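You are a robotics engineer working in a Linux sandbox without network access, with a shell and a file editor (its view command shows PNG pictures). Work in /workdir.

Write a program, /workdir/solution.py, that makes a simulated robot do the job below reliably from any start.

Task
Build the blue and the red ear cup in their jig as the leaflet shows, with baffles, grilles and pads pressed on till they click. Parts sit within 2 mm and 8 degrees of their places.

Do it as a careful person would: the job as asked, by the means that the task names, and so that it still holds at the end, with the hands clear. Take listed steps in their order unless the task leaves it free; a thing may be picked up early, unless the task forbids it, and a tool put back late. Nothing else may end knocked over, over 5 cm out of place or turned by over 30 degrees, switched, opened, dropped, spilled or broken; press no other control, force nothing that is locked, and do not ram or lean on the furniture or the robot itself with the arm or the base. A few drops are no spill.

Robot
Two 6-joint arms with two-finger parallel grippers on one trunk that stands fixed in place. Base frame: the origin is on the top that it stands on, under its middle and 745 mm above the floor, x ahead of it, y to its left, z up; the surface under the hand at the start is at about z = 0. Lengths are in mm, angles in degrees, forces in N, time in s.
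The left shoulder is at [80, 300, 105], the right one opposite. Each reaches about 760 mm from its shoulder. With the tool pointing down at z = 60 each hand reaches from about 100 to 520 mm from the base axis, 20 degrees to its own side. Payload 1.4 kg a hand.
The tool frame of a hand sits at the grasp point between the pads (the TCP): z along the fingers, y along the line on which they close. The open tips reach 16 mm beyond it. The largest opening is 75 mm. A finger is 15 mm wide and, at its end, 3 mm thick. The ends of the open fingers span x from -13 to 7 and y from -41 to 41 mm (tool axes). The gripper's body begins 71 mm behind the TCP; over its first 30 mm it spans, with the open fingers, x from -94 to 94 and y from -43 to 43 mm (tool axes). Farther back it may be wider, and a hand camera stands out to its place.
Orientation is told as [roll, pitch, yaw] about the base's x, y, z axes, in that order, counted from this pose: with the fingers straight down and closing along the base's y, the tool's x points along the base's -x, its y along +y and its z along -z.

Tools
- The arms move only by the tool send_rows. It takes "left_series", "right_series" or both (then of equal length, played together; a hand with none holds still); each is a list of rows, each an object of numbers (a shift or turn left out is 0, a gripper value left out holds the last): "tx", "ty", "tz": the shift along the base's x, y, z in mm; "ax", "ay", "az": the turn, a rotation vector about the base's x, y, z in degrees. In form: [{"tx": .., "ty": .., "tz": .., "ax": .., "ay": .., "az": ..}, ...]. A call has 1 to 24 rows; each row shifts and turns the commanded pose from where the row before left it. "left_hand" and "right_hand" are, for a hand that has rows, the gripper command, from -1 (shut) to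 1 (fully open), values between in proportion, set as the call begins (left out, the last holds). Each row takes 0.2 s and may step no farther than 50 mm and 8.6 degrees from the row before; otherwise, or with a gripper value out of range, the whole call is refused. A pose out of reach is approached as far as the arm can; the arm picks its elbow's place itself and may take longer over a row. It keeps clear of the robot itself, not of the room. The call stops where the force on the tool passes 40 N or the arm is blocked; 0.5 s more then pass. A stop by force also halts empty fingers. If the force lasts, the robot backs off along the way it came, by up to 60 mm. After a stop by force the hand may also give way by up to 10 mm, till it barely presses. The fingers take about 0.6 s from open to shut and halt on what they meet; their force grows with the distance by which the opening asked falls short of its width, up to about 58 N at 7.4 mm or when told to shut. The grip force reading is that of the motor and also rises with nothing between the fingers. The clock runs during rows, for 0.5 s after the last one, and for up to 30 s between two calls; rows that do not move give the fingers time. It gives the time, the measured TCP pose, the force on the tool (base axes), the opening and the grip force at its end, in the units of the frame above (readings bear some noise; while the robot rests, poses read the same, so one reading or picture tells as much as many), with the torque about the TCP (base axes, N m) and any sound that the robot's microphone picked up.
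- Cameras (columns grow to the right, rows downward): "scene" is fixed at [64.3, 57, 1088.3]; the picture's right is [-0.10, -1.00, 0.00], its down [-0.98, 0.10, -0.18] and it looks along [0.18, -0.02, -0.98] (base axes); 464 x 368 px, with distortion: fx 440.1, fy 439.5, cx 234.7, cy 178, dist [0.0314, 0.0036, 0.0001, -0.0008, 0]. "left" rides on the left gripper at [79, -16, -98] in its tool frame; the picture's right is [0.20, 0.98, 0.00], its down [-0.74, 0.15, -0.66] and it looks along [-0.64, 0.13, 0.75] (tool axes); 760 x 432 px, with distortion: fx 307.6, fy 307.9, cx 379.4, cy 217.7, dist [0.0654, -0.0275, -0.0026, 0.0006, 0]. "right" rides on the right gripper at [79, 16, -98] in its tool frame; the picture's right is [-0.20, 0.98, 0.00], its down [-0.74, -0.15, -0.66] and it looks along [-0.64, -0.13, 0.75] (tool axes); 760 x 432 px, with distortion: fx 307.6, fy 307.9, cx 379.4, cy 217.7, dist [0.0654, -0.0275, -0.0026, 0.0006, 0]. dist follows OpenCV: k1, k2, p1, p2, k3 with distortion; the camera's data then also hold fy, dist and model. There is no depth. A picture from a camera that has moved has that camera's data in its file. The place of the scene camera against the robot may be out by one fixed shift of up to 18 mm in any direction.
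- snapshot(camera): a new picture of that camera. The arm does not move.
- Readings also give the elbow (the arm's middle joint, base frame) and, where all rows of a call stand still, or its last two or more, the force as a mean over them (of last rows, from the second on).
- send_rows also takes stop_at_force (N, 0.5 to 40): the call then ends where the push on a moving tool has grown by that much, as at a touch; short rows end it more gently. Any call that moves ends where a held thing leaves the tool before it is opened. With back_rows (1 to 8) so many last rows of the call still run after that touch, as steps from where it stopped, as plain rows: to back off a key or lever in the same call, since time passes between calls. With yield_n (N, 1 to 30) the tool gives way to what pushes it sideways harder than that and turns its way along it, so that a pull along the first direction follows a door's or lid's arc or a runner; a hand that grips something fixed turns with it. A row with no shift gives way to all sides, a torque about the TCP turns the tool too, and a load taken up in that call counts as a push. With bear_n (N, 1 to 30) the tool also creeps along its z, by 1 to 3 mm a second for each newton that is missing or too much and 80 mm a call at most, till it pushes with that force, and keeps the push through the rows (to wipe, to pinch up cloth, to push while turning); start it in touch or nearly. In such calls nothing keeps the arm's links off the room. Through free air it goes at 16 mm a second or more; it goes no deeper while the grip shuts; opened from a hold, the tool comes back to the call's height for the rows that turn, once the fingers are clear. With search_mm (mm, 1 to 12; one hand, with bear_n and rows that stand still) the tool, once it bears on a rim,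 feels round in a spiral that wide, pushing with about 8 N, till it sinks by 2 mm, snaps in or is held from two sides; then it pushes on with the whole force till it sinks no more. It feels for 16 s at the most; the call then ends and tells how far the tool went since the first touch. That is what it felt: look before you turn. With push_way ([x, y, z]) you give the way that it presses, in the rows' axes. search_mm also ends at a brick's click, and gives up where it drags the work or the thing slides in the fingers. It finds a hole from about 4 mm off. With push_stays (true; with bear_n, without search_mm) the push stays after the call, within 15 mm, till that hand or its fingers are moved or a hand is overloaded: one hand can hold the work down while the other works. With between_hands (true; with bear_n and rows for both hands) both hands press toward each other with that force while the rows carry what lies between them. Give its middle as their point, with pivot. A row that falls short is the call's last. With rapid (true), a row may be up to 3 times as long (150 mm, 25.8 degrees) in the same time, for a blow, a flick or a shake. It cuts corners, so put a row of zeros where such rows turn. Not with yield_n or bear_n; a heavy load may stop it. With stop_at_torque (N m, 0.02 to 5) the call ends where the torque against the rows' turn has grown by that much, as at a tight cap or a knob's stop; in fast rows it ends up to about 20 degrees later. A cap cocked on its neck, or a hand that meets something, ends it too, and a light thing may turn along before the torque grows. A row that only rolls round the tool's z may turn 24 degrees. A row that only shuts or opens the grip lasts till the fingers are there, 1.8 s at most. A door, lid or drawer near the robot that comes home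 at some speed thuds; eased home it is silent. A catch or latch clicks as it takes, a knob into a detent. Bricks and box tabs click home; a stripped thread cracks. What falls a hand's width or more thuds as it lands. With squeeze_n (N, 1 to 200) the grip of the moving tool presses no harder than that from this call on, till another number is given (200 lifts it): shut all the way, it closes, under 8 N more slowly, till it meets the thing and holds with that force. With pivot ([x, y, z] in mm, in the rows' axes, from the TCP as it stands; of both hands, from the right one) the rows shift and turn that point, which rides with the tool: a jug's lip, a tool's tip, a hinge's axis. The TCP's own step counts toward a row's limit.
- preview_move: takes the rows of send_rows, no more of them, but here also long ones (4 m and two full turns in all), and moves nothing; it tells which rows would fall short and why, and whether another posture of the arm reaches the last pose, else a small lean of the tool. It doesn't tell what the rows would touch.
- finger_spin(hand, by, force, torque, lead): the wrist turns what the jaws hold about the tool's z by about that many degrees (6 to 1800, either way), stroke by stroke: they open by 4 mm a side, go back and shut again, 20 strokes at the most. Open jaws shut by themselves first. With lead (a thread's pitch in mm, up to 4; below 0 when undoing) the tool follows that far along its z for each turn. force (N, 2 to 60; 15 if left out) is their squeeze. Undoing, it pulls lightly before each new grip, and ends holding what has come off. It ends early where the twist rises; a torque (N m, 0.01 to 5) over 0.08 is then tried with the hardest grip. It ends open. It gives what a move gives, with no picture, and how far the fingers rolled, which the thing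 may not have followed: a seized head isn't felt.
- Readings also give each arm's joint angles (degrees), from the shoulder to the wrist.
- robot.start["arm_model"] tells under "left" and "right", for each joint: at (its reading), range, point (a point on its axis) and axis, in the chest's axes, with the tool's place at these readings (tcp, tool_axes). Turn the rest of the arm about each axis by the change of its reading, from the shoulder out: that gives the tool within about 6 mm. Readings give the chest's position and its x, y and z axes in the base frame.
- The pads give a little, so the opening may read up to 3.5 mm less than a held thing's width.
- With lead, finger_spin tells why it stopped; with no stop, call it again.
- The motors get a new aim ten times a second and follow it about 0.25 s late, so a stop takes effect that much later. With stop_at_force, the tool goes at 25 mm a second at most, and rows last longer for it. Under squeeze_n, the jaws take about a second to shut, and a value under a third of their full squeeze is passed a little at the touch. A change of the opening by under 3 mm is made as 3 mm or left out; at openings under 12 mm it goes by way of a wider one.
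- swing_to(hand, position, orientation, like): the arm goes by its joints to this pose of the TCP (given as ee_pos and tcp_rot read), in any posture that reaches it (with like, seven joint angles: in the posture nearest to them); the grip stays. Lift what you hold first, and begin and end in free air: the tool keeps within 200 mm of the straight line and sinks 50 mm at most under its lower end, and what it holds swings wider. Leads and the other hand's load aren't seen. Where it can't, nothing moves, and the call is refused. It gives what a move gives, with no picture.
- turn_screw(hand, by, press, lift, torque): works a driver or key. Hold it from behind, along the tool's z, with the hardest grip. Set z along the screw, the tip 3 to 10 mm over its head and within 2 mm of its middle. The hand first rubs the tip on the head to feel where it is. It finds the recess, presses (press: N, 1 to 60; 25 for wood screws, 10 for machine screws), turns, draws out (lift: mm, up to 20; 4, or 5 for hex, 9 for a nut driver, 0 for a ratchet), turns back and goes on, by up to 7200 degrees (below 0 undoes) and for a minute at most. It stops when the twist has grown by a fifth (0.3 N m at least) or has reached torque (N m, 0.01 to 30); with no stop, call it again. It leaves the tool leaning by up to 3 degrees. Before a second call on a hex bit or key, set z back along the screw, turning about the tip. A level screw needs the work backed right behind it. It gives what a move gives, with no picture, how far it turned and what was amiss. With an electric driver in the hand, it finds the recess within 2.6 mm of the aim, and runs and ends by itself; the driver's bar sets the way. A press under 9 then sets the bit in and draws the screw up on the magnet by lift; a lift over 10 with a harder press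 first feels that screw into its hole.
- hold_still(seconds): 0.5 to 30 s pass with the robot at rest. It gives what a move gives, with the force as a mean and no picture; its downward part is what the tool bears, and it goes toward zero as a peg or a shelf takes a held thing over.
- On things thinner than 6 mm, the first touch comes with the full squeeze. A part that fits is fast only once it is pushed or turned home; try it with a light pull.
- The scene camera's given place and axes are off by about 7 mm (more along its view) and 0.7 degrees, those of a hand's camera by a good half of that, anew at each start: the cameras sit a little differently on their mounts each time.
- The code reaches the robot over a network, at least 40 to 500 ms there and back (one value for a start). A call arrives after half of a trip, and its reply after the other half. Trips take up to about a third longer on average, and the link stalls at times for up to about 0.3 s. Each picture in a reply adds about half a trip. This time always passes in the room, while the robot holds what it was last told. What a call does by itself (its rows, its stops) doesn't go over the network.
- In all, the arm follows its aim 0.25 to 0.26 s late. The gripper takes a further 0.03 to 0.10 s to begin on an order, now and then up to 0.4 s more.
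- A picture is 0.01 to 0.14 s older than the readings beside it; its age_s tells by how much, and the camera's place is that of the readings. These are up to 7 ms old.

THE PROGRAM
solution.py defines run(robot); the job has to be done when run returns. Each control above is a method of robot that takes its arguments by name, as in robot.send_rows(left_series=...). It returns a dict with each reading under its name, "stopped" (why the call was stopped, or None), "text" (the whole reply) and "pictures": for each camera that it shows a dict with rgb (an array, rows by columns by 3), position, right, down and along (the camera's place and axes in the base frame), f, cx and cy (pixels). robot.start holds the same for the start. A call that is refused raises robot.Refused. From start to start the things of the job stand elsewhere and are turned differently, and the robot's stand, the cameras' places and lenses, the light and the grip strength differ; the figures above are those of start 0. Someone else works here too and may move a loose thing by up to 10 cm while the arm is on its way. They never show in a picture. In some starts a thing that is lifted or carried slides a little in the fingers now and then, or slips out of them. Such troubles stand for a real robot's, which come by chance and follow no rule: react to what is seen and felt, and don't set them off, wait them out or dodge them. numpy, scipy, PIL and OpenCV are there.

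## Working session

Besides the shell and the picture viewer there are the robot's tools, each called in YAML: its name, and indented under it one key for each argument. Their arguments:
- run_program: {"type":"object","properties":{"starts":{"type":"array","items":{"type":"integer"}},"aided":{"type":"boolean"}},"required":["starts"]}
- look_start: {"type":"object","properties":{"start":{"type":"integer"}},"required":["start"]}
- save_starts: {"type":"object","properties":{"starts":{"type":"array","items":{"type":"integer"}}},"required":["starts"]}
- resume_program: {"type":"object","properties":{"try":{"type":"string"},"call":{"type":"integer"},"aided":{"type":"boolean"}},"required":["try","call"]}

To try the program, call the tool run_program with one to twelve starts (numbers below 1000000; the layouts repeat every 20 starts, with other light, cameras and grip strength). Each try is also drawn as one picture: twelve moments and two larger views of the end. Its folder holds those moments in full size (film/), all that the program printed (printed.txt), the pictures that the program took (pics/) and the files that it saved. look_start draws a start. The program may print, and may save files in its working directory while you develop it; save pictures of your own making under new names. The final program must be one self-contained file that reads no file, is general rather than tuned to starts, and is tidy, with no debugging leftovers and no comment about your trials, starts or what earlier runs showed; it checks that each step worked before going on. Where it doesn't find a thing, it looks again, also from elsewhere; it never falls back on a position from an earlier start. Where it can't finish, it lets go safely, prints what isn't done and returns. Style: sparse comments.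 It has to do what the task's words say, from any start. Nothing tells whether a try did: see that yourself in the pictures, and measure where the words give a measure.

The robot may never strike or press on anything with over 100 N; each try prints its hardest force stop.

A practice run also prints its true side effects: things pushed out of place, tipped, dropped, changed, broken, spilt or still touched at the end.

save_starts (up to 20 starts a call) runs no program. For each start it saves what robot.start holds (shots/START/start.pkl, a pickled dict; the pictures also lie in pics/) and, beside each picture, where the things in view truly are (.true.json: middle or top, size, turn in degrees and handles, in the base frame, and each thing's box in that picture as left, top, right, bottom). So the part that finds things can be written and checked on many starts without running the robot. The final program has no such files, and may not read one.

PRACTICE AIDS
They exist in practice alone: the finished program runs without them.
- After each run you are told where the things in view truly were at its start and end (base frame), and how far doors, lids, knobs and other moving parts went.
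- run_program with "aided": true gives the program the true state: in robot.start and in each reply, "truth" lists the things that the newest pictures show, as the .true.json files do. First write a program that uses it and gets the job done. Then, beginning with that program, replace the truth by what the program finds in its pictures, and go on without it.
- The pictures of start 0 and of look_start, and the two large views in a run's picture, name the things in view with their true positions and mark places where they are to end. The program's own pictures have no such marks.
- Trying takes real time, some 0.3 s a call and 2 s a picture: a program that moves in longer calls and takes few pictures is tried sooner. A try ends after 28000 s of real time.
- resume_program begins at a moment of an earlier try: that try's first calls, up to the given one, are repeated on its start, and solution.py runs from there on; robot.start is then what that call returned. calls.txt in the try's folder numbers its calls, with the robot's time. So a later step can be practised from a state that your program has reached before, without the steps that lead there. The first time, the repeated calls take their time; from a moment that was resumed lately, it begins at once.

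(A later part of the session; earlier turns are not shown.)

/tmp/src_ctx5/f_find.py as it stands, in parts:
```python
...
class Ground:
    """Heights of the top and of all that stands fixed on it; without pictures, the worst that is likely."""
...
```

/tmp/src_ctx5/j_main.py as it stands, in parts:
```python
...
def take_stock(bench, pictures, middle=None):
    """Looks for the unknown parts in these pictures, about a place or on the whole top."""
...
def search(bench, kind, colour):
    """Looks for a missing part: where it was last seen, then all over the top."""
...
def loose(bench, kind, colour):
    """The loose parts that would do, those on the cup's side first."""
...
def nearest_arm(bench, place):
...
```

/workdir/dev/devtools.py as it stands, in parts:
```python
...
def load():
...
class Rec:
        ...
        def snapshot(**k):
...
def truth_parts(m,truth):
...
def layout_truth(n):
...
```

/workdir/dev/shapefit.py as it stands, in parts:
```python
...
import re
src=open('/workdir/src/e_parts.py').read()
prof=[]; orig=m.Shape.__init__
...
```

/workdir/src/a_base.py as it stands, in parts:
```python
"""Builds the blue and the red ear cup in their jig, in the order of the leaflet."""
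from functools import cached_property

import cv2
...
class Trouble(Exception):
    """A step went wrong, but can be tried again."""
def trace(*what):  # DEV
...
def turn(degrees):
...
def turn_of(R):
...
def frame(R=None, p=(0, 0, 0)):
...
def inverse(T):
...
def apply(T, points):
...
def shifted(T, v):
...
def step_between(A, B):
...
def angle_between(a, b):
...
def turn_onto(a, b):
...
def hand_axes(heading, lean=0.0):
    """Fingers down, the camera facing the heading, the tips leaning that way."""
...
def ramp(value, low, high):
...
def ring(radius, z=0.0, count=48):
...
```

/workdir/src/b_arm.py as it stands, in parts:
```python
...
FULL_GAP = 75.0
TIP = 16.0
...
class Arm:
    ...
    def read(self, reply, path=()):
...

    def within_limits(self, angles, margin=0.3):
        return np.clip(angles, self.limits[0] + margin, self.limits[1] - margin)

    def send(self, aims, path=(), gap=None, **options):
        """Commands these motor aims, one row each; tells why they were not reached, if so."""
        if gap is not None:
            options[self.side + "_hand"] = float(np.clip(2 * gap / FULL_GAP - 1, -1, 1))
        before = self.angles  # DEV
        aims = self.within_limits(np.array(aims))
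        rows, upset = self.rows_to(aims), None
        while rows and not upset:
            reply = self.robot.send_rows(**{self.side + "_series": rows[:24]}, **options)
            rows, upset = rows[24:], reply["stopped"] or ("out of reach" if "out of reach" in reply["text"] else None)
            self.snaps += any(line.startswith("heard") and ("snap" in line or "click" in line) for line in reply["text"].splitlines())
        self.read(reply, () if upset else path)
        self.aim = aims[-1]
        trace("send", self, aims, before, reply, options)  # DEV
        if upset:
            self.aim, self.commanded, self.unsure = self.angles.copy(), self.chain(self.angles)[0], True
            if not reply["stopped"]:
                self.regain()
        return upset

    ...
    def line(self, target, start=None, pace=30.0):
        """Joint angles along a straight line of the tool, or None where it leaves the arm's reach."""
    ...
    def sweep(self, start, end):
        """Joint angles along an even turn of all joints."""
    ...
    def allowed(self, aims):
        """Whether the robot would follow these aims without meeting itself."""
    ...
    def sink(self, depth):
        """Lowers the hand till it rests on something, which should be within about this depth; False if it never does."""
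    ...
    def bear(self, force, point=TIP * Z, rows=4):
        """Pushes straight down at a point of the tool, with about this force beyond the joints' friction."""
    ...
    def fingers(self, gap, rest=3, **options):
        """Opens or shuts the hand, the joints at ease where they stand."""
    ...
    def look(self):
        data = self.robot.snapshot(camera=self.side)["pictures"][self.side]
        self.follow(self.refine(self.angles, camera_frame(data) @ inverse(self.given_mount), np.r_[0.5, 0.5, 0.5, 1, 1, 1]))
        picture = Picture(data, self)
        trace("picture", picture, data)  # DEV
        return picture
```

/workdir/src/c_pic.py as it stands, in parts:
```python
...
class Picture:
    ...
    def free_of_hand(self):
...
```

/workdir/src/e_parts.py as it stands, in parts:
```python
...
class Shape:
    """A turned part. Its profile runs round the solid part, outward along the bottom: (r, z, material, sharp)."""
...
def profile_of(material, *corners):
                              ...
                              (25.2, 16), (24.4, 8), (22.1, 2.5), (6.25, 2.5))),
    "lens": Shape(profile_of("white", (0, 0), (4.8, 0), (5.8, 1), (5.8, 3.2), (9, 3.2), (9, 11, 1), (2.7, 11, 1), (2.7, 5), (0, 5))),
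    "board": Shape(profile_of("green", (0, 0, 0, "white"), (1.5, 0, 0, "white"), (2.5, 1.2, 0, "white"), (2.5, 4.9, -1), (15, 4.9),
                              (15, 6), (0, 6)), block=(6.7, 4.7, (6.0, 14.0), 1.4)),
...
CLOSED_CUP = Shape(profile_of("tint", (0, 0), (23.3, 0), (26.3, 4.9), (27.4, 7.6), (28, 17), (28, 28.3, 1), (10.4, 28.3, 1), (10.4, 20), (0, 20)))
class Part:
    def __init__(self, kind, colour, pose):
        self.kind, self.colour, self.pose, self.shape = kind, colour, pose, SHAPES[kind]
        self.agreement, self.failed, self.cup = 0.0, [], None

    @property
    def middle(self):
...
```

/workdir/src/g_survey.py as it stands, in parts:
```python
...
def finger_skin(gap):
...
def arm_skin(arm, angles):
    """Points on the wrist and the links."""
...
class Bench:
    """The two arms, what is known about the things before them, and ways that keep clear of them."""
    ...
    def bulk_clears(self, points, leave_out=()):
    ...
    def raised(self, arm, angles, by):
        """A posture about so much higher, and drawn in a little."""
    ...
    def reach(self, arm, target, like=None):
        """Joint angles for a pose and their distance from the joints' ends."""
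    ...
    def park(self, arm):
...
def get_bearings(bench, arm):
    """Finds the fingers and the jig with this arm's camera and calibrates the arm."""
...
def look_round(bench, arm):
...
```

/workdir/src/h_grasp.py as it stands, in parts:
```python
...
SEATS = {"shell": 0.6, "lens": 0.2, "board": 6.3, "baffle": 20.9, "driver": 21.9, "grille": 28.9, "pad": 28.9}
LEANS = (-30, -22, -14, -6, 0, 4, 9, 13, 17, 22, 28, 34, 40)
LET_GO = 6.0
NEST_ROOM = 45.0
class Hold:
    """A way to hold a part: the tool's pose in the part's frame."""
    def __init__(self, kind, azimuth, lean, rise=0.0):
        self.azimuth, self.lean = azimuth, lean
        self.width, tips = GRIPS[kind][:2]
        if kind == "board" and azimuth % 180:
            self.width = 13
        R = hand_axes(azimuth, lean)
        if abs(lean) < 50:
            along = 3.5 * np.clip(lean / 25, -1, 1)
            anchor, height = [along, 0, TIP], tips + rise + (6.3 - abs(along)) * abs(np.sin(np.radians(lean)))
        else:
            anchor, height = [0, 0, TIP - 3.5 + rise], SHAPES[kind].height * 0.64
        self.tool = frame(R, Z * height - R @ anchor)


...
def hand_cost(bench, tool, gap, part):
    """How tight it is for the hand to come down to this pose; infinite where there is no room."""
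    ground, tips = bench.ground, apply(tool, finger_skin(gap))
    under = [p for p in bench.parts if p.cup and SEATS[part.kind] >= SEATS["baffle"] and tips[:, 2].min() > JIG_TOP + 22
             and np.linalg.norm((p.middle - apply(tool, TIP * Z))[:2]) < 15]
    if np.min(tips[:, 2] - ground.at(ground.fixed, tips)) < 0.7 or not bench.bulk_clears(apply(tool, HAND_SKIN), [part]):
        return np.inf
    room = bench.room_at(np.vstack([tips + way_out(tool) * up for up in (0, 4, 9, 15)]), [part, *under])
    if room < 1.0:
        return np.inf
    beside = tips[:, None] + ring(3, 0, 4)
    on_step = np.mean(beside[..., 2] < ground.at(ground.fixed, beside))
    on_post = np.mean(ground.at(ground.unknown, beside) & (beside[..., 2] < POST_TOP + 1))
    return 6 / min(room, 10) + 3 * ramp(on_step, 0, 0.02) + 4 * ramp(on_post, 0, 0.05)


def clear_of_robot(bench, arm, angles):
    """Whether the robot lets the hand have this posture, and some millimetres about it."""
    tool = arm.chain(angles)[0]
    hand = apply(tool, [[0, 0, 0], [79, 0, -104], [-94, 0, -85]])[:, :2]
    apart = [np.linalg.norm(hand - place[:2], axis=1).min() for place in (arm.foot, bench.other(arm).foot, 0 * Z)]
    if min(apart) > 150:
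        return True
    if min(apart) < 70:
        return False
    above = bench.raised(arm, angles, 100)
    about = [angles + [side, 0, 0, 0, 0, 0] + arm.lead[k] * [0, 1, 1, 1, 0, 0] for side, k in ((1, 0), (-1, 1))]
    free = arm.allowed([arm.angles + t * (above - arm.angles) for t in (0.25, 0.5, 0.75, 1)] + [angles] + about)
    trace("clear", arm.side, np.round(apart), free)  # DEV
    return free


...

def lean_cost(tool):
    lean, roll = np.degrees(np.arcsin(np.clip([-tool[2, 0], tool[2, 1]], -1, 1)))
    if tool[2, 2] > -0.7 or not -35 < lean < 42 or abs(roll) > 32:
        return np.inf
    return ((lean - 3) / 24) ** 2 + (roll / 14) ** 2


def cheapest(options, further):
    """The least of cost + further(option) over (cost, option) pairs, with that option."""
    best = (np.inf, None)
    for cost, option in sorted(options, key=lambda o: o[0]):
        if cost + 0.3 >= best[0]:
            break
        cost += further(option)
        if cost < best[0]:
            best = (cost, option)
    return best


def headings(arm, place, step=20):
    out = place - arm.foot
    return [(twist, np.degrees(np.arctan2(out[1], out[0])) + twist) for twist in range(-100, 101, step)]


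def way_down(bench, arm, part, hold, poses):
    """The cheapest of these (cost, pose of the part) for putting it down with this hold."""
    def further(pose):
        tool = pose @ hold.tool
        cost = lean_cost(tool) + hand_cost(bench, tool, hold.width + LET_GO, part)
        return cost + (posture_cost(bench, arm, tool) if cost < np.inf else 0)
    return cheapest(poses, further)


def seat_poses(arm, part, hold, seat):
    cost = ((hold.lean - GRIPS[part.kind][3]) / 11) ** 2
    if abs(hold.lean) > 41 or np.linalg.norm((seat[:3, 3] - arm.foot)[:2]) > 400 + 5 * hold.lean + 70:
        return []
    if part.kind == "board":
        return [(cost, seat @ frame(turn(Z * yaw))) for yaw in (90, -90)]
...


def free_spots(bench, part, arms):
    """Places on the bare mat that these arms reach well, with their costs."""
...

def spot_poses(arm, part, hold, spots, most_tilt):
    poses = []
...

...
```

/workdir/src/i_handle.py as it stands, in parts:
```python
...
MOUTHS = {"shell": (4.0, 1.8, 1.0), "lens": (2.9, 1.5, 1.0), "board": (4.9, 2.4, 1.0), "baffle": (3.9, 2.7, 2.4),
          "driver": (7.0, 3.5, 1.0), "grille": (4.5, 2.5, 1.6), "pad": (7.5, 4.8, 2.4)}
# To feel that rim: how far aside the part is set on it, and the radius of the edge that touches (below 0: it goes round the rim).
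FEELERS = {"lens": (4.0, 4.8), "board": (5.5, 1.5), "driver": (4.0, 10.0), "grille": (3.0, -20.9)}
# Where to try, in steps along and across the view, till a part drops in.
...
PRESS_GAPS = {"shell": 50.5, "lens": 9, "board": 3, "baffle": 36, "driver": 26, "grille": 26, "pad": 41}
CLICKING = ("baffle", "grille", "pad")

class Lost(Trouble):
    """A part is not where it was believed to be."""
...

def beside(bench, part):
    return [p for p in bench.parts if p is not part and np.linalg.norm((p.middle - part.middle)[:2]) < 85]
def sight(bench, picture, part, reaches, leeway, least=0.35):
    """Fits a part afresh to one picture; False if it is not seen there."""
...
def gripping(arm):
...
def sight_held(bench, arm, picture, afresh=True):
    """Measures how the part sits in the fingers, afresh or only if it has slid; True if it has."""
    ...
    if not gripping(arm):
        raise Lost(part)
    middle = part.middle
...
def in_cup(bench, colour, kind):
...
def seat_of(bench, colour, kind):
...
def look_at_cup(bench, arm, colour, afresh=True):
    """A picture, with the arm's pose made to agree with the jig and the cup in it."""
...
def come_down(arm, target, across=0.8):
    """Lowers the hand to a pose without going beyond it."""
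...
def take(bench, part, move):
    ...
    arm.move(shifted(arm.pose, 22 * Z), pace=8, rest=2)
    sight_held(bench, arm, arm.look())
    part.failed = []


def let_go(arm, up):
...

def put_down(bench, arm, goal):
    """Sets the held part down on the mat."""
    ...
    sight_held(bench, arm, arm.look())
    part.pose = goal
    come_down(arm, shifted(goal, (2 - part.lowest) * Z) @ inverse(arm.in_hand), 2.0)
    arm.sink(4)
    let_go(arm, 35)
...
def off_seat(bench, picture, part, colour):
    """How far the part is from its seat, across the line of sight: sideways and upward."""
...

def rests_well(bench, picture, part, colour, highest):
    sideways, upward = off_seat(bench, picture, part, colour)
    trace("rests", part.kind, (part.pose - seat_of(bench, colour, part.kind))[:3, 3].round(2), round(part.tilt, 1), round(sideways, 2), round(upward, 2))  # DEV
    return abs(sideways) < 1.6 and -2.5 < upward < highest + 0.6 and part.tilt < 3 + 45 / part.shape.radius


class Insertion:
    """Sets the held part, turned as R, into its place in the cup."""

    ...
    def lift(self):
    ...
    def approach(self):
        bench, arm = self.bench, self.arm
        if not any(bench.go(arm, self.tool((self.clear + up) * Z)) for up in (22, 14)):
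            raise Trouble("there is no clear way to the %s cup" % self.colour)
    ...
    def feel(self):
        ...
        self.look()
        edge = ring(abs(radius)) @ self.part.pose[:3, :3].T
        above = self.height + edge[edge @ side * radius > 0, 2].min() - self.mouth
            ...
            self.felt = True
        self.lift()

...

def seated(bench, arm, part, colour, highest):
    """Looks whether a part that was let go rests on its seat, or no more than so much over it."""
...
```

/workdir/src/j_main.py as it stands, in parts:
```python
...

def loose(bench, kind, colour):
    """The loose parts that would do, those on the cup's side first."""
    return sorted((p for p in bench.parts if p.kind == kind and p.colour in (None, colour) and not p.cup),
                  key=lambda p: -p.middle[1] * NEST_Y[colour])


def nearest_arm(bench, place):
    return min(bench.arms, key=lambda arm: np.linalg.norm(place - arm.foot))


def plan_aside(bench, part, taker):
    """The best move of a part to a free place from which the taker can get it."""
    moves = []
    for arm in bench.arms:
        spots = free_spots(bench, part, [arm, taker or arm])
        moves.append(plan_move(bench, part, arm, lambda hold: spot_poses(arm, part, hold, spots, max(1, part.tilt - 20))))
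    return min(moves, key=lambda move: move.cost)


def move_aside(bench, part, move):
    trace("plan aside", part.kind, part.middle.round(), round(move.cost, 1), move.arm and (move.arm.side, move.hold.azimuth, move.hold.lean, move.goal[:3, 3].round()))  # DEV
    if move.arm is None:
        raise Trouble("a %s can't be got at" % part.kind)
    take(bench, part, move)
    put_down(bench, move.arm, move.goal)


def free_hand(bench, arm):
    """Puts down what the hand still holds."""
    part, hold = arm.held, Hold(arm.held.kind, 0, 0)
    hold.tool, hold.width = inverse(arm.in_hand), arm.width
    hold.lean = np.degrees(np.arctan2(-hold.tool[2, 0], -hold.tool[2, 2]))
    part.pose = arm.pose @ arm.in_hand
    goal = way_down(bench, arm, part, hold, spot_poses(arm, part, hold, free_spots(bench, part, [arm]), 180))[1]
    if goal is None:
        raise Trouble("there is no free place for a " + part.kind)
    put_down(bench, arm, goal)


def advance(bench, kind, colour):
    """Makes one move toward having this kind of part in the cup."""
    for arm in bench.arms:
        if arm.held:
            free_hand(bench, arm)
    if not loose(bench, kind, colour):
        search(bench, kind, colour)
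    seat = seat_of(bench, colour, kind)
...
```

View /tmp/v.png

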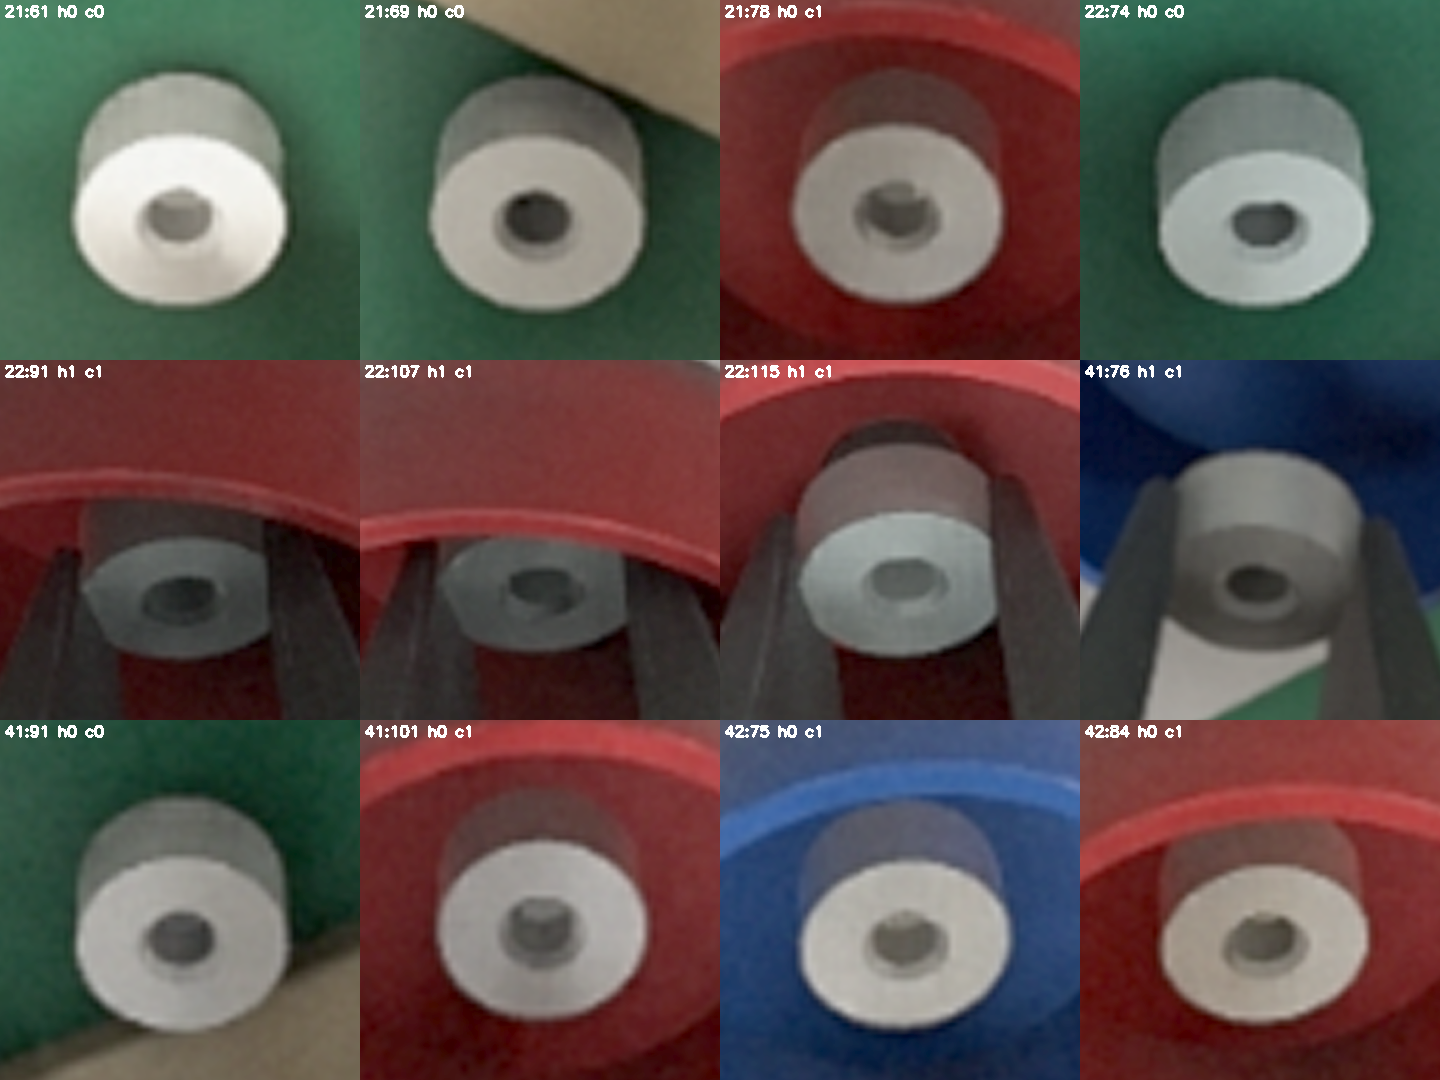

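```bash
cd /workdir && cat > dev/lensfit.py <<'EOF'
import sys,glob,pickle,os; sys.path.insert(0,'/workdir/dev')
import devtools as D, numpy as np, cv2
np.set_printoptions(precision=2,suppress=True,linewidth=200)
m=D.load(); kind='lens'; L=[]
for path in sorted(glob.glob(f'/workdir/lib/{kind}_*.pkl')): L+=pickle.load(open(path,'rb'))
for e in L: e['pic'].free=e['pic'].free_of_hand()
def test(name,prof,thin=1):
    S=m.SHAPES[kind]=m.Shape(m.profile_of("white",*prof)); R={}
    if thin>1:
        small=np.hypot(*S.rims[:,:2].T)<4.5; S.rims=S.rims[~small|(np.arange(len(small))%thin==0)]
    for e in L:
        p,t=e['pic'],e['t']; part=m.Part(kind,e['colour'],e['pose']); others=[]
        if t['tilt']<3: part.pose=m.frame(m.turn([0,0,t['yaw']]),part.middle-[0,0,part.shape.height/2])
        if e['cup']: others=[m.Part('shell','blue',e['jig']@m.frame(p=(0,52*np.sign(m.apply(m.inverse(e['jig']),part.middle)[1]),.6)))]
        part.fit([p],(3,2,1,.7),[2,2,2,3,3,6],others,.01)
        R.setdefault((e['held'],e['cup']),[]).append([part.agreement,abs(part.tilt-t['tilt']),part.middle[2]-t['centre'][2]])
    print(name,' | '.join('%d%d a%.2f/%.2f t%.1f dz%.1f+-%.1f'%(*k,v[:,0].mean(),v[:,0].min(),np.median(v[:,1]),np.median(v[:,2]),v[:,2].std()) for k,v in ((k,np.array(v)) for k,v in sorted(R.items())) if len(v)>2))
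base=[(0,0),(4.8,0),(5.8,1),(5.8,3.2)]
for side in ('white','mirror'):
  for R,lo in ((9,3.2),(9,2.8),(9.1,3.0)):
    for hole in ([(2.7,11,1),(2.7,5)],[(3.7,11,1),(2.8,10.1,1),(2.8,5)],[(3.7,11,-1),(2.8,10.1,1),(2.8,5)],[(3.5,11,-1),(2.7,10.2,1),(2.7,5)]):
        test(f'{side} {R} {lo} {hole[0]}',base[:3]+[(5.8,lo),(R,lo,0,side),(R,11,1)]+hole+[(0,5)])
EOF
python dev/lensfit.py
```

```text
white 9 3.2 (2.7, 11, 1) 00 a0.78/0.69 t0.5 dz1.0+-0.6 | 01 a0.49/0.37 t0.7 dz1.2+-1.4 | 11 a0.58/0.40 t1.7 dz-1.3+-1.1
white 9 3.2 (3.7, 11, 1) 00 a0.92/0.82 t0.2 dz2.2+-0.5 | 01 a0.71/0.47 t0.4 dz1.7+-1.6 | 11 a0.72/0.37 t1.2 dz-0.7+-1.1
white 9 3.2 (3.7, 11, -1) 00 a0.95/0.89 t0.2 dz2.0+-0.5 | 01 a0.66/0.54 t0.9 dz1.7+-1.3 | 11 a0.64/0.29 t1.5 dz-0.8+-1.0
white 9 3.2 (3.5, 11, -1) 00 a0.95/0.86 t0.3 dz2.0+-0.5 | 01 a0.65/0.53 t1.0 dz1.7+-1.3 | 11 a0.64/0.27 t1.5 dz-0.8+-1.1
white 9 2.8 (2.7, 11, 1) 00 a0.73/0.64 t0.6 dz1.9+-0.7 | 01 a0.49/0.37 t0.8 dz1.3+-1.3 | 11 a0.58/0.40 t1.6 dz-1.3+-1.1
white 9 2.8 (3.7, 11, 1) 00 a0.93/0.84 t0.5 dz2.1+-0.5 | 01 a0.72/0.47 t0.5 dz1.5+-1.6 | 11 a0.74/0.37 t1.2 dz-0.7+-1.0
white 9 2.8 (3.7, 11, -1) 00 a0.96/0.92 t0.5 dz1.8+-0.5 | 01 a0.66/0.53 t0.9 dz1.6+-1.3 | 11 a0.68/0.29 t1.4 dz-0.8+-1.0
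white 9 2.8 (3.5, 11, -1) 00 a0.96/0.90 t0.6 dz1.8+-0.5 | 01 a0.65/0.52 t1.1 dz1.6+-1.3 | 11 a0.67/0.27 t1.5 dz-0.8+-1.0
white 9.1 3.0 (2.7, 11, 1) 00 a0.73/0.65 t0.4 dz1.6+-0.5 | 01 a0.52/0.46 t0.7 dz1.2+-1.1 | 11 a0.58/0.38 t1.6 dz-1.2+-1.1
white 9.1 3.0 (3.7, 11, 1) 00 a0.92/0.85 t0.2 dz1.9+-0.5 | 01 a0.72/0.52 t0.3 dz1.3+-1.5 | 11 a0.74/0.38 t0.9 dz-0.7+-1.0
white 9.1 3.0 (3.7, 11, -1) 00 a0.96/0.93 t0.2 dz1.7+-0.5 | 01 a0.67/0.56 t0.7 dz1.3+-1.2 | 11 a0.67/0.32 t1.3 dz-0.7+-1.0
white 9.1 3.0 (3.5, 11, -1) 00 a0.96/0.93 t0.3 dz1.6+-0.5 | 01 a0.66/0.56 t0.9 dz1.3+-1.2 | 11 a0.67/0.27 t1.5 dz-0.8+-1.0
mirror 9 3.2 (2.7, 11, 1) 00 a0.77/0.69 t0.5 dz1.0+-0.5 | 01 a0.64/0.55 t0.8 dz1.5+-1.5 | 11 a0.66/0.42 t1.5 dz-1.3+-1.1
mirror 9 3.2 (3.7, 11, 1) 00 a0.92/0.82 t0.3 dz2.2+-0.5 | 01 a0.83/0.48 t0.8 dz1.7+-1.6 | 11 a0.78/0.37 t1.1 dz-0.6+-1.1
mirror 9 3.2 (3.7, 11, -1) 00 a0.95/0.89 t0.2 dz2.1+-0.5 | 01 a0.82/0.52 t0.8 dz1.6+-1.3 | 11 a0.72/0.34 t1.5 dz-0.7+-1.1
mirror 9 3.2 (3.5, 11, -1) 00 a0.95/0.89 t0.3 dz2.0+-0.5 | 01 a0.82/0.52 t0.8 dz1.6+-1.3 | 11 a0.72/0.30 t1.4 dz-0.7+-1.1
mirror 9 2.8 (2.7, 11, 1) 00 a0.72/0.63 t0.6 dz1.9+-0.7 | 01 a0.63/0.55 t1.0 dz1.4+-1.4 | 11 a0.63/0.42 t1.5 dz-1.3+-1.1
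mirror 9 2.8 (3.7, 11, 1) 00 a0.93/0.84 t0.5 dz2.1+-0.5 | 01 a0.83/0.50 t0.9 dz1.4+-1.6 | 11 a0.80/0.37 t1.1 dz-0.6+-1.0
mirror 9 2.8 (3.7, 11, -1) 00 a0.97/0.90 t0.5 dz1.8+-0.5 | 01 a0.82/0.53 t1.0 dz1.5+-1.3 | 11 a0.76/0.34 t1.5 dz-0.7+-1.0
mirror 9 2.8 (3.5, 11, -1) 00 a0.97/0.90 t0.6 dz1.8+-0.5 | 01 a0.82/0.53 t1.0 dz1.5+-1.2 | 11 a0.76/0.30 t1.5 dz-0.7+-1.0
mirror 9.1 3.0 (2.7, 11, 1) 00 a0.74/0.62 t0.4 dz1.6+-0.5 | 01 a0.63/0.52 t0.6 dz1.1+-1.1 | 11 a0.64/0.42 t1.5 dz-1.3+-1.0
mirror 9.1 3.0 (3.7, 11, 1) 00 a0.93/0.85 t0.2 dz1.9+-0.5 | 01 a0.83/0.52 t0.5 dz1.1+-1.5 | 11 a0.80/0.39 t0.9 dz-0.6+-1.0
mirror 9.1 3.0 (3.7, 11, -1) 00 a0.96/0.92 t0.2 dz1.7+-0.5 | 01 a0.82/0.57 t0.6 dz1.1+-1.1 | 11 a0.76/0.35 t1.3 dz-0.7+-1.0
mirror 9.1 3.0 (3.5, 11, -1) 00 a0.96/0.92 t0.3 dz1.6+-0.5 | 01 a0.82/0.58 t0.6 dz1.1+-1.1 | 11 a0.75/0.31 t1.3 dz-0.7+-1.0
```

```bash
cd /workdir && cp -r src /tmp/src_ctx6 && python - <<'EOF'
import sys; sys.path.insert(0,'dev')
import devtools as D, numpy as np, json
m=D.load()
T=D.layout_truth(0)
for t in T:
    if t['name'] not in D.KIND: print({k:v for k,v in t.items() if k not in('box',)})
# parts touching each other in the 20 layouts
for n in range(20):
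    P=D.truth_parts(m,D.layout_truth(n)); out=[]
    for i,a in enumerate(P):
        if a.t['tilt']>3: out.append(f"{a.kind}T{a.t['tilt']:.0f}")
        for b in P[:i]:
            g=np.linalg.norm((a.middle-b.middle)[:2])-a.shape.radius-b.shape.radius
            if g<8: out.append(f"{a.kind}-{b.kind}:{g:.0f}")
    print(n,len(P),' '.join(out))
EOF
grep -h "board" runs/025_start4[12]/log.txt | grep TRUE | tail -3; ls runs/025_start41
```

```text
{'name': 'small pad carton', 'centre': [657.0, 445.0, 50.0], 'size': [180.0, 130.0, 100.0], 'yaw': -92.0, 'tilt': 0, 'foot_top_z': [0.0, 100.0]}
{'name': 'small driver carton', 'centre': [657.0, -505.0, 50.0], 'size': [180.0, 130.0, 100.0], 'yaw': -95.0, 'tilt': 0, 'foot_top_z': [0.0, 100.0]}
0 14 lensT43 grilleT4
1 12 padT7
2 14 
3 14 boardT20 grilleT5
4 14 boardT20
5 14 
6 13 boardT20
7 14 shellT8 driverT28
8 14 shellT17 shellT15 padT8
9 14 driverT35 padT11
10 14 
11 13 lensT45 driverT33
12 14 
13 14 boardT20 driverT20
14 14 shellT12 padT15
15 13 shellT16 lensT90 driverT34 padT7
16 14 
17 14 boardT20 padT7
18 14 shellT10 lensT180 padT11
19 14 shellT4 grilleT5
  sight board pic 104 agr 0.65 at [298.8 -87.1  20.6] tilt 1.4 moved [ 1.  -0.3 -1. ] TRUE [296.0, -87.0, 22.0] t2 y-91.0
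  sight board pic 105 agr 0.72 at [298.  -87.6  21.2] tilt 0.2 moved [-0.  -0.5 -0.1] TRUE [295.0, -87.0, 21.0] t0 y-90.0
  sight board pic 105 agr 0.79 at [297.2 -87.5  22.9] tilt 3.0 moved [-1.1 -0.3 -0.4] TRUE [295.0, -87.0, 21.0] t0 y-90.0
calls.txt
data.pkl
film
film.png
log.txt
pics
printed.txt
solution.py
```

```bash
cd /workdir && python - <<'EOF'
def sub(path, old, new, count=1):
    s=open(path).read(); assert old in s, (path, old); open(path,'w').write(s.replace(old,new,count))
def between(path, a, b, new):
    s=open(path).read(); i=s.index(a); j=s.index(b,i) if b else len(s); open(path,'w').write(s[:i]+new+s[j:])

sub('src/a_base.py','from functools import cached_property\n','import heapq\nfrom functools import cached_property\n')
between('src/e_parts.py','    "lens": Shape(','    "board": Shape(','''    "lens": Shape(profile_of("white", (0, 0), (4.8, 0), (5.8, 1), (5.8, 3), (9.1, 3, 0, "mirror"), (9.1, 11, 1), (3.7, 11, 1),
                             (2.8, 10.1, 1), (2.8, 5), (0, 5))),
''')
sub('src/e_parts.py','self.agreement, self.failed, self.cup = 0.0, [], None','self.agreement, self.failed, self.cup = 0.0, [], None\n        self.clicked = self.checked = False')

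# clicks are counted in every reply
sub('src/b_arm.py','''            self.snaps += any(line.startswith("heard") and ("snap" in line or "click" in line) for line in reply["text"].splitlines())
''','''            self.listen(reply)
''')
sub('src/b_arm.py','''    def within_limits(self''','''    def listen(self, reply):
        self.snaps += any(line.startswith("heard") and ("snap" in line or "click" in line) for line in reply["text"].splitlines())
        return reply

    def within_limits(self''')
sub('src/b_arm.py','data = self.robot.snapshot(camera=self.side)["pictures"][self.side]','data = self.listen(self.robot.snapshot(camera=self.side))["pictures"][self.side]')

g='src/h_grasp.py'
sub(g,'self.azimuth, self.lean = azimuth, lean','self.azimuth, self.lean, self.rise = azimuth, lean, rise')
sub(g,'return 6 / min(room, 10) + 3','return 6 / min(room, 10) - 0.6 + 3')
between(g,'def clear_of_robot(','def lean_cost(','''def robot_cost(bench, arm, tool):
    """Infinite unless the robot lets the hand have this pose, and some millimetres about it."""
    if room_from_robot(bench, arm, tool) > 150:
        return 0.0
    angles = bench.reach(arm, tool)[0]
    above = bench.raised(arm, angles, 100)
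    about = [angles + [side, 0, 0, 0, 0, 0] + arm.lead[k] * [0, 1, 1, 1, 0, 0] for side, k in ((1, 0), (-1, 1))]
    free = arm.allowed([arm.angles + t * (above - arm.angles) for t in (0.25, 0.5, 0.75, 1)] + [angles] + about)
    trace("clear", arm.side, free)  # DEV
    return 0.0 if free else np.inf


def room_from_robot(bench, arm, tool):
    hand = apply(tool, [[0, 0, 0], [79, 0, -104], [-94, 0, -85]])[:, :2]
    return min(np.linalg.norm(hand - place[:2], axis=1).min() for place in (arm.foot, bench.other(arm).foot, 0 * Z))


def posture_cost(bench, arm, tool):
    """How awkward this pose is for the arm; infinite where it is out of reach."""
    apart = room_from_robot(bench, arm, tool)
    angles, margin = bench.reach(arm, tool) if apart > 70 else (None, 0)
    if margin < 2.5 or bench.reach(arm, shifted(tool, 22 * Z), angles)[1] < 0.5 or not bench.bulk_clears(arm_skin(arm, angles)):
        return np.inf
    return (6 / margin + 0.6 * (angles[5] / 90) ** 2 + 3 * ramp(angles[2], 135, 165) + 3 * ramp(-angles[2], -50, -25)
            + 3 * ramp(-apart, -150, -70))


''')
between(g,'def cheapest(','def headings(','''def cheapest(options, *stages):
    """The best of these (cost, option) pairs; each stage adds a cost, and is asked only where that may matter."""
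    heap = [(cost, i, 0, cost, option) for i, (cost, option) in enumerate(options) if cost < np.inf]
    heapq.heapify(heap)
    while heap:
        _, i, done, cost, option = heapq.heappop(heap)
        if done == len(stages):
            return cost, option
        cost += stages[done](option)
        if cost < np.inf:
            heapq.heappush(heap, (cost - 0.1 * (done + 1), i, done + 1, cost, option))
    return np.inf, None


''')
between(g,'def way_down(','def seat_poses(','''def way_down(bench, arm, part, hold, poses):
    """The cheapest of these (cost, pose of the part) for putting it down with this hold."""
    return cheapest([(cost + lean_cost(pose @ hold.tool), pose) for cost, pose in poses],
                    lambda pose: hand_cost(bench, pose @ hold.tool, hold.width + LET_GO, part),
                    lambda pose: posture_cost(bench, arm, pose @ hold.tool),
                    lambda pose: robot_cost(bench, arm, pose @ hold.tool))


''')
between(g,'def spot_poses(',None,'''def lowest_of(pose, part, tool, width):
    """The lowest point of a part and the fingers that hold it, the tool given in its frame."""
    return apply(pose, np.vstack([part.shape.rims[:, :3], apply(tool, finger_skin(width + LET_GO))]))[:, 2].min()


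def spot_poses(arm, part, hold, spots, most_tilt):
    poses = []
    for lean in {np.clip(hold.lean, *ends) for ends in ((-32, 40), (-22, 30))}:
        lying = Part(part.kind, None, frame(hand_axes(0, lean) @ hold.tool[:3, :3].T))
        if lying.tilt < most_tilt:
            lying.pose[:3, 3] = Z - np.r_[lying.middle[:2], lowest_of(lying.pose, part, hold.tool, hold.width)]
            poses += [(cost + abs(twist) / 400 + np.interp(lying.tilt, [0, 20, 45, 110, 160], [0, 1, 6, 12, 30]),
                       frame(turn(Z * heading), spot) @ lying.pose)
                      for cost, spot in spots for twist, heading in headings(arm, spot, 50)]
    return poses


class Move:
    """A plan to carry a part: with which arm and hold, how wide to open, and where to put it."""

    def __init__(self, arm, hold, tool):
        self.arm, self.hold, self.tool = arm, hold, tool
        self.opening = self.goal = None


def holds_of(part):
    if part.kind == "board":
        azimuths = range(0, 360, 90)
    else:
        up = part.pose[2, :3]
        azimuths = np.arange(0, 360, 15) + (np.degrees(np.arctan2(up[1], up[0])) if part.tilt > 5 else 0)
    leans = LEANS + (tuple(range(50, 181, 8)) + tuple(range(-50, -181, -8)) if part.kind == "lens" else ())
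    rises = (0, 1.2) if part.kind in ("baffle", "grille") else (0, 1.5, 3)
    return [Hold(part.kind, azimuth, lean, rise) for lean in leans for azimuth in azimuths for rise in rises]


def plan_move(bench, part, goals):
    """The cost and the plan of the best way to take a part to one of goals(arm, hold)."""
    moves, downs = [], {}
    arms = [arm for arm in bench.arms if np.linalg.norm((part.middle - arm.foot)[:2]) < 660]
    for hold in holds_of(part):
        tool = part.pose @ hold.tool
        for arm in arms:
            failures = sum(other is arm and np.linalg.norm(turn_of(R.T @ tool[:3, :3])) < 25 for other, R in part.failed)
            moves.append((lean_cost(tool) + 0.8 * hold.rise + 3 * failures, Move(arm, hold, tool)))

    def putting(move):
        arm, hold = move.arm, move.hold
        key = (arm, hold.lean, hold.rise, hold.azimuth * (part.kind == "board"))
        if key not in downs:
            downs[key] = way_down(bench, arm, part, hold, goals(arm, hold)) + (hold,)
        cost, goal, first = downs[key]
        if goal is not None:
            move.goal = goal @ first.tool @ inverse(hold.tool)
        return cost

    def room(move):
        cost, spare = cheapest([(0, 14), (0.8, 9), (2.5, 5)], lambda spare: hand_cost(bench, move.tool, move.hold.width + spare, part))
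        move.opening = move.hold.width + (spare or 0)
        return cost

    return cheapest(moves, lambda move: posture_cost(bench, move.arm, move.tool), room, putting,
                    lambda move: robot_cost(bench, move.arm, move.tool))


''')

h='src/i_handle.py'
sub(h,'"grille": (4.5, 2.5, 1.6)','"grille": (4.7, 3.4, 2.4)')
sub(h,'''# To feel that rim: how far aside the part is set on it, and the radius of the edge that touches (below 0: it goes round the rim).
FEELERS = {"lens": (4.0, 4.8), "board": (5.5, 1.5), "driver": (4.0, 10.0), "grille": (3.0, -20.9)}''','''# To feel that rim: how far aside the part is set on it, and the radius of the edge that touches.
FEELERS = {"lens": (4.0, 4.8), "board": (5.5, 1.5), "driver": (4.0, 10.0)}''')
between(h,'class Lost(','def beside(','''def lose(bench, part):
    """Forgets a part that is not where it was believed to be; gives the trouble to raise."""
    if part in bench.parts:
        bench.parts.remove(part)
        bench.lost.append(part.middle)
    return Trouble("a %s is not where it was" % part.kind)


''')
s=open(h).read().replace('raise Lost(part)','raise lose(bench, part)'); open(h,'w').write(s)
sub(h,'''    come_down(arm, shifted(goal, (2 - part.lowest) * Z) @ inverse(arm.in_hand), 2.0)
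''','''    tool = inverse(arm.in_hand)
    come_down(arm, shifted(goal, (2 - lowest_of(goal, part, tool, arm.width)) * Z) @ tool, 2.0)
''')
sub(h,'''    part.pose = goal
    tool''','''    tool''')
between(h,'        edge = ring(abs(radius))','        self.lift()','''        edge = ring(radius) @ self.part.pose[:3, :3].T
        above = self.height + edge[edge @ side > 0, 2].min() - self.mouth
        trace("felt", round(above, 2), round(self.part.tilt, 1), (self.part.pose - self.seat)[:3, 3].round(1), self.ray.round(2))  # DEV
        if abs(above) < 3.5 and (self.part.pose - self.seat)[:3, 3] @ side > 0.6 * aside:
            arm.in_hand = shifted(arm.in_hand, -above / self.ray[2] * self.ray @ arm.pose[:3, :3])
            self.felt = True
''')
between(h,'def rests_well(','class Insertion','''def rests_well(bench, picture, part, colour, highest):
    sideways, upward = off_seat(bench, picture, part, colour)
    askew = angle_between(np.abs(part.pose[:3, 0] @ bench.jig[:3, :3]) * [1, 1, 0], Y) if part.kind == "board" else 0
    trace("rests", part.kind, (part.pose - seat_of(bench, colour, part.kind))[:3, 3].round(2), round(part.tilt, 1), round(sideways, 2), round(upward, 2), round(askew, 1))  # DEV
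    return abs(sideways) < 1.6 and -2.5 < upward < highest + 0.6 and part.tilt < 3 + 45 / part.shape.radius and askew < 4


''')
between(h,'def seated(',None,'''def hand_over(bench, arm, colour, height, turned=0.0):
    """Takes the empty hand over a cup, its fingers down, turned about so far from how it is now; False if it can't."""
    place = seat_of(bench, colour, "shell")[:3, 3] + height * Z
    now = np.degrees(np.arctan2(-arm.pose[0, 1], arm.pose[1, 1]))
    options = [(abs(abs((heading - now + 180) % 360 - 180) - turned) / 20, frame(hand_axes(heading, 4), place))
               for _, heading in headings(arm, place)]
    tool = cheapest(options, lambda tool: posture_cost(bench, arm, tool), lambda tool: robot_cost(bench, arm, tool))[1]
    return tool is not None and bench.go(arm, tool)


def seated(bench, arm, part, colour, highest, votes):
    """Whether a part rests on its seat, or no more than so much over it, by the votes of what was felt and up to three views."""
    seat, made_out = seat_of(bench, colour, part.kind)[:3, 3], part.clicked
    for view in range(3):
        if view and not hand_over(bench, arm, colour, 70, 45):
            continue
        picture = look_at_cup(bench, arm, colour)
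        believed, level = part.pose, frame(turn_onto(part.pose[:3, 2], Z) @ part.pose[:3, :3], seat)
        fits = []
        for favour, pose, reaches, leeway in ((0.1, level, (1.5, 1, 0.7), [0.6, 0.6, 1, 0.7, 0.7, 4]),
                                              (0, shifted(level, 2 * Z), (4, 2, 1, 0.7), [2, 2, 2, 6, 6, 6]),
                                              (0, believed, (4, 2, 1, 0.7), [2, 2, 2, 6, 6, 6])):
            part.pose = pose
            sight(bench, picture, part, reaches, leeway, 0)
            fits.append((part.agreement + favour, part.pose))
        agreement, part.pose = max(fits, key=lambda f: f[0])
        if agreement > 0.45:
            made_out = True
            votes += 1 if rests_well(bench, picture, part, colour, highest) else -1
        else:
            part.pose = believed
        if abs(votes) > 1:
            break
    if not made_out:
        raise lose(bench, part)
    return votes > 0


def press(bench, arm, part, colour, forces):
    """Presses on a part in the cup with growing force, till it clicks."""
    seat = seat_of(bench, colour, part.kind)
    R = hand_axes(np.degrees(np.arctan2(-arm.pose[0, 1], arm.pose[1, 1])), 0)
    tool = frame(R, np.r_[seat[:2, 3], part.pose[2, 3] + part.shape.height] - TIP * R[:, 2])
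    arm.move(shifted(tool, max((arm.pose - tool)[2, 3], 8) * Z), pace=8, gap=PRESS_GAPS[part.kind], rest=2)
    before = arm.snaps
    come_down(arm, shifted(tool, 1.5 * Z))
    arm.sink(2)
    for force in forces:
        if arm.snaps > before or arm.force[2] > 36:
            break
        arm.bear(force)
        trace("press", force, step_between(tool @ frame(p=TIP * Z), arm.pose @ frame(p=TIP * Z)).round(1), arm.force)  # DEV
    part.clicked |= arm.snaps > before and part.kind in CLICKING
    arm.bear(0, rows=3)
    arm.move(shifted(tool, 25 * Z), pace=8, rest=2)


def near_seat(bench, part, colour):
    miss = (part.pose - seat_of(bench, colour, part.kind))[:3, 3]
    return np.hypot(*miss[:2]) < 3 and abs(miss[2]) < 6 and part.tilt < 15


def send_home(bench, arm, part, colour, dropped_in):
    """Sees to it that a part that lies in the cup is home, and notes it."""
    part.checked = True
    home = seated(bench, arm, part, colour, MOUTHS[part.kind][2], int(dropped_in))
    if not home and near_seat(bench, part, colour):
        press(bench, arm, part, colour, (2,))
        home = seated(bench, arm, part, colour, MOUTHS[part.kind][2], 0)
    if home and part.kind in CLICKING:
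        for attempt in range(2):
            if not part.clicked and (not attempt or hand_over(bench, arm, colour, 70, 60)):
                if attempt:
                    look_at_cup(bench, arm, colour)
                press(bench, arm, part, colour, (5, 10, 15, 20, 25, 30, 35, 40))
        home = part.clicked and seated(bench, arm, part, colour, 1.0, 2)
    if not home:
        raise Trouble("a %s does not sit well in the %s cup" % (part.kind, colour))
    part.cup, part.pose = colour, frame(turn_onto(part.pose[:3, 2], Z) @ part.pose[:3, :3], seat_of(bench, colour, part.kind)[:3, 3])
    if part.kind == "baffle":
        in_cup(bench, colour, "shell").shape = CLOSED_CUP
        bench.covered += [p for p in bench.parts if p.cup == colour and p.kind != "shell"]
        bench.parts = [p for p in bench.parts if p not in bench.covered]


''')
sub(h,'''    part.failed = []
''','''    part.failed, part.checked = [], False
''')

j='src/j_main.py'
between(j,'def nearest_arm(',None,'''def nearest_arm(bench, place):
    return min(bench.arms, key=lambda arm: np.linalg.norm(place - arm.foot))


def plan_aside(bench, part, taker=None):
    """The best move of a part to a free place from which the taker can get it."""
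    spots = {arm: free_spots(bench, part, [arm, taker or arm]) for arm in bench.arms}
    return plan_move(bench, part, lambda arm, hold: spot_poses(arm, part, hold, spots[arm], max(1, part.tilt - 20)))


def move_aside(bench, part, move):
    trace("plan aside", part.kind, part.middle.round(), move and (move.arm.side, move.hold.azimuth, move.hold.lean, move.goal[:3, 3].round()))  # DEV
    if move is None:
        raise lose(bench, part)
    take(bench, part, move)
    put_down(bench, move.arm, move.goal)


def free_hand(bench, arm):
    """Puts down what the hand still holds: on a free place, or else where it is."""
    part, hold = arm.held, Hold(arm.held.kind, 0, 0)
    hold.tool, hold.width = inverse(arm.in_hand), arm.width
    hold.lean = np.degrees(np.arctan2(-hold.tool[2, 0], -hold.tool[2, 2]))
    poses = spot_poses(arm, part, hold, free_spots(bench, part, [arm]), 181)
    for _ in range(3):
        goal = way_down(bench, arm, part, hold, poses)[1]
        if goal is not None and carry(bench, arm, goal):
            return set_down(bench, arm, goal)
        poses = [(cost, pose) for cost, pose in poses if pose is not goal]
    for _ in range(3):
        if arm.sink(40):
            break
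    let_go(arm, 35)


def advance(bench, kind, colour):
    """Makes one move toward having this kind of part in the cup."""
    if not loose(bench, kind, colour):
        search(bench, kind, colour)
    seat, part = seat_of(bench, colour, kind), loose(bench, kind, colour)[0]
    arm = nearest_arm(bench, seat[:3, 3])
    for other in bench.parts:
        if not other.cup and other is not part and np.linalg.norm((other.middle - seat[:3, 3])[:2]) < NEST_ROOM + other.shape.radius:
            return move_aside(bench, other, plan_aside(bench, other)[1])
    if near_seat(bench, part, colour) and (part.clicked or not part.checked):
        bench.park(bench.other(arm))
        if hand_over(bench, arm, colour, 70):
            return send_home(bench, arm, part, colour, False)
    cost, move = plan_move(bench, part, lambda arm, hold: seat_poses(arm, part, hold, seat))
    trace("plan", kind, colour, part.middle.round(), round(cost, 1), move and (move.arm.side, move.hold.azimuth, move.hold.lean))  # DEV
    if cost > 6:
        cost_aside, aside = plan_aside(bench, part, arm)
        if cost_aside + 4 < cost:
            return move_aside(bench, part, aside)
    if move is None:
        other = min((p for p in beside(bench, part) if not p.cup), default=part, key=lambda p: np.linalg.norm(p.middle - part.middle))
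        return move_aside(bench, other, None if other is part else plan_aside(bench, other)[1])
    take(bench, part, move)
    snaps = move.arm.snaps
    Insertion(bench, move.arm, colour, move.goal[:3, :3]).run()
    part.clicked = kind in CLICKING and move.arm.snaps > snaps
    send_home(bench, move.arm, part, colour, True)


def clear_hands(bench):
    """Takes the hands up and empties them."""
    for arm in bench.arms:
        if arm.held:
            arm.held.pose = arm.pose @ arm.in_hand
            if not gripping(arm):
                lose(bench, arm.held)
                arm.held = None
                arm.fingers(min(max(arm.gap, arm.width if arm.pose[2, 3] < 45 else 0) + LET_GO, FULL_GAP), rest=4)
        if arm.pose[2, 3] < 70:
            up = 75 - arm.pose[2, 3]
            arm.run(arm.line(shifted(arm.pose, up * Z), pace=8) or arm.sweep(arm.angles, bench.raised(arm, arm.angles, up)), rest=2)
        if arm.held:
            free_hand(bench, arm)


def survey(bench):
    for arm in bench.arms:
        arm.move(shifted(arm.pose, [-130, 0, 35]))
    for arm in bench.arms:
        bench.park(bench.other(arm))
        get_bearings(bench, arm)
        bench.pictures += look_round(bench, arm)
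    bench.ground = Ground(bench.jig, bench.pictures)
    take_stock(bench, bench.pictures)


def persist(bench, attempts, step, done):
    """Repeats a step till its aim is reached, clearing the hands after each mishap."""
    troubled = False
    for _ in range(attempts):
        if done():
            break
        try:
            if troubled:
                clear_hands(bench)
            troubled = False
            step()
        except (Trouble, bench.robot.Refused) as trouble:
            print("Trying again:", trouble)
            trace("TROUBLE", trouble)  # DEV
            troubled = True
    return done()


def withdraw(bench):
    clear_hands(bench)
    for arm in bench.arms:
        bench.park(arm)


def run(robot):
    bench = Bench(robot)
    trace("bench", bench)  # DEV
    steps = [(kind, colour) for kind in SEATS for colour in NEST_Y]
    survey(bench)
    while steps and persist(bench, 14, lambda: advance(bench, *steps[0]),
                            lambda: steps[0] in [(p.kind, p.cup) for p in bench.parts + bench.covered]):
        steps.pop(0)
    persist(bench, 3, lambda: withdraw(bench), lambda: all(arm.parked is arm.angles and not arm.held for arm in bench.arms))
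    print("Not done: " + ", ".join("%s %s" % step[::-1] for step in steps) if steps else "Both cups are built.")
''')
between(j,'def loose(','def nearest_arm(','''def loose(bench, kind, colour):
    """The loose parts that would do: first one that lies in the cup, then those on its side."""
    return sorted((p for p in bench.parts if p.kind == kind and p.colour in (None, colour) and not p.cup),
                  key=lambda p: (not near_seat(bench, p, colour), -p.middle[1] * NEST_Y[colour]))


''')
sub(j,'''    put_down(bench, move.arm, move.goal)
''','''    if not carry(bench, move.arm, move.goal):
        raise Trouble("there is no clear way to a free place")
    set_down(bench, move.arm, move.goal)
''')
between(h,'def put_down(','    sight_held(bench, arm, arm.look())\n    tool','''def carry(bench, arm, goal, heights=(28, 18)):
    """Takes the held part to over a pose; False if there is no clear way."""
    return any(bench.go(arm, shifted(goal, up * Z) @ inverse(arm.in_hand)) for up in heights)


def set_down(bench, arm, goal):
    """Sets the held part down on the mat."""
    part = arm.held
''')
sub(h,'if not any(bench.go(arm, self.tool((self.clear + up) * Z)) for up in (22, 14)):','if not carry(bench, arm, self.seat, (self.clear + 22, self.clear + 14)):')
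EOF
ls dev; cat dev/t7.py
```

```text
__pycache__
aimerr.py
boardfit.py
cam.py
devtools.py
dips.py
errfit.py
fingfit.py
ins.py
jig_006_start0.pkl
jig_006_start4.pkl
jigba.py
jigerr.py
jigfit.pkl
kin.py
lash.py
lash2.py
leads.py
leads2.py
lensfit.py
lg.py
libfit.py
marks.py
mkpics.py
rawlib.py
refit.py
shapefit.py
stiff.py
stub.py
t1.py
t2.py
t3.py
t4.py
t5.py
t6.py
t7.py
t8.py
tr.py
z.py
zp.py
import sys; sys.path.insert(0,'/workdir/dev')
import devtools as D, numpy as np, cv2, time
np.set_printoptions(precision=1,suppress=True,linewidth=220)
m=D.load(); ims=[]; verbose='-v' in sys.argv
for run in [a for a in sys.argv[1:] if a[0]!='-']:
    d=D.unpickle(run); b=d['bench']; P=d['pics']; n=int(run.split('start')[1]); L=[]
    m.trace=lambda *a: L.append(a)
    for arm in b.arms:
        arm.gains=np.ones(3,np.float32); m.balance_colours(arm,[p for p in P if p.arm is arm and p.jig_view is not None],b.jig)
    t0=time.time(); g=m.Ground(b.jig,P); t1=time.time()
    wanted=[(k,c if k in('shell','baffle') else None) for k in m.SHAPES for c in('blue','red')]
    found=m.find_parts(wanted,P,g,[],(50,b.jig[1,3]-600),(720,b.jig[1,3]+600)); print(run,'times %.0f %.0f'%(t1-t0,time.time()-t1),len(found),L[0])
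    if verbose:
        for a in L: print('   ',*a)
    T=D.truth_parts(m,D.layout_truth(n))
    for p in found:
        t=min([t for t in T if t.kind==p.kind],key=lambda t:np.linalg.norm(t.t['centre']-p.middle)); e=p.middle-t.t['centre']
        bad=np.linalg.norm(e)>4 or abs(p.tilt-t.t['tilt'])>8
        print('  BAD' if bad else '     ',p.kind,'%.2f'%p.agreement,e,round(p.tilt),t.t['tilt'],p.middle if bad else '',end='\n' if bad else '')
    print()
    im=cv2.applyColorMap(np.uint8(np.clip(np.sqrt(g.fixed)*20,0,255)),cv2.COLORMAP_JET); im[g.unknown&(g.fixed<30)]=255
    ims.append(im[::-1,::-1])
D.sheet(ims,2)
```

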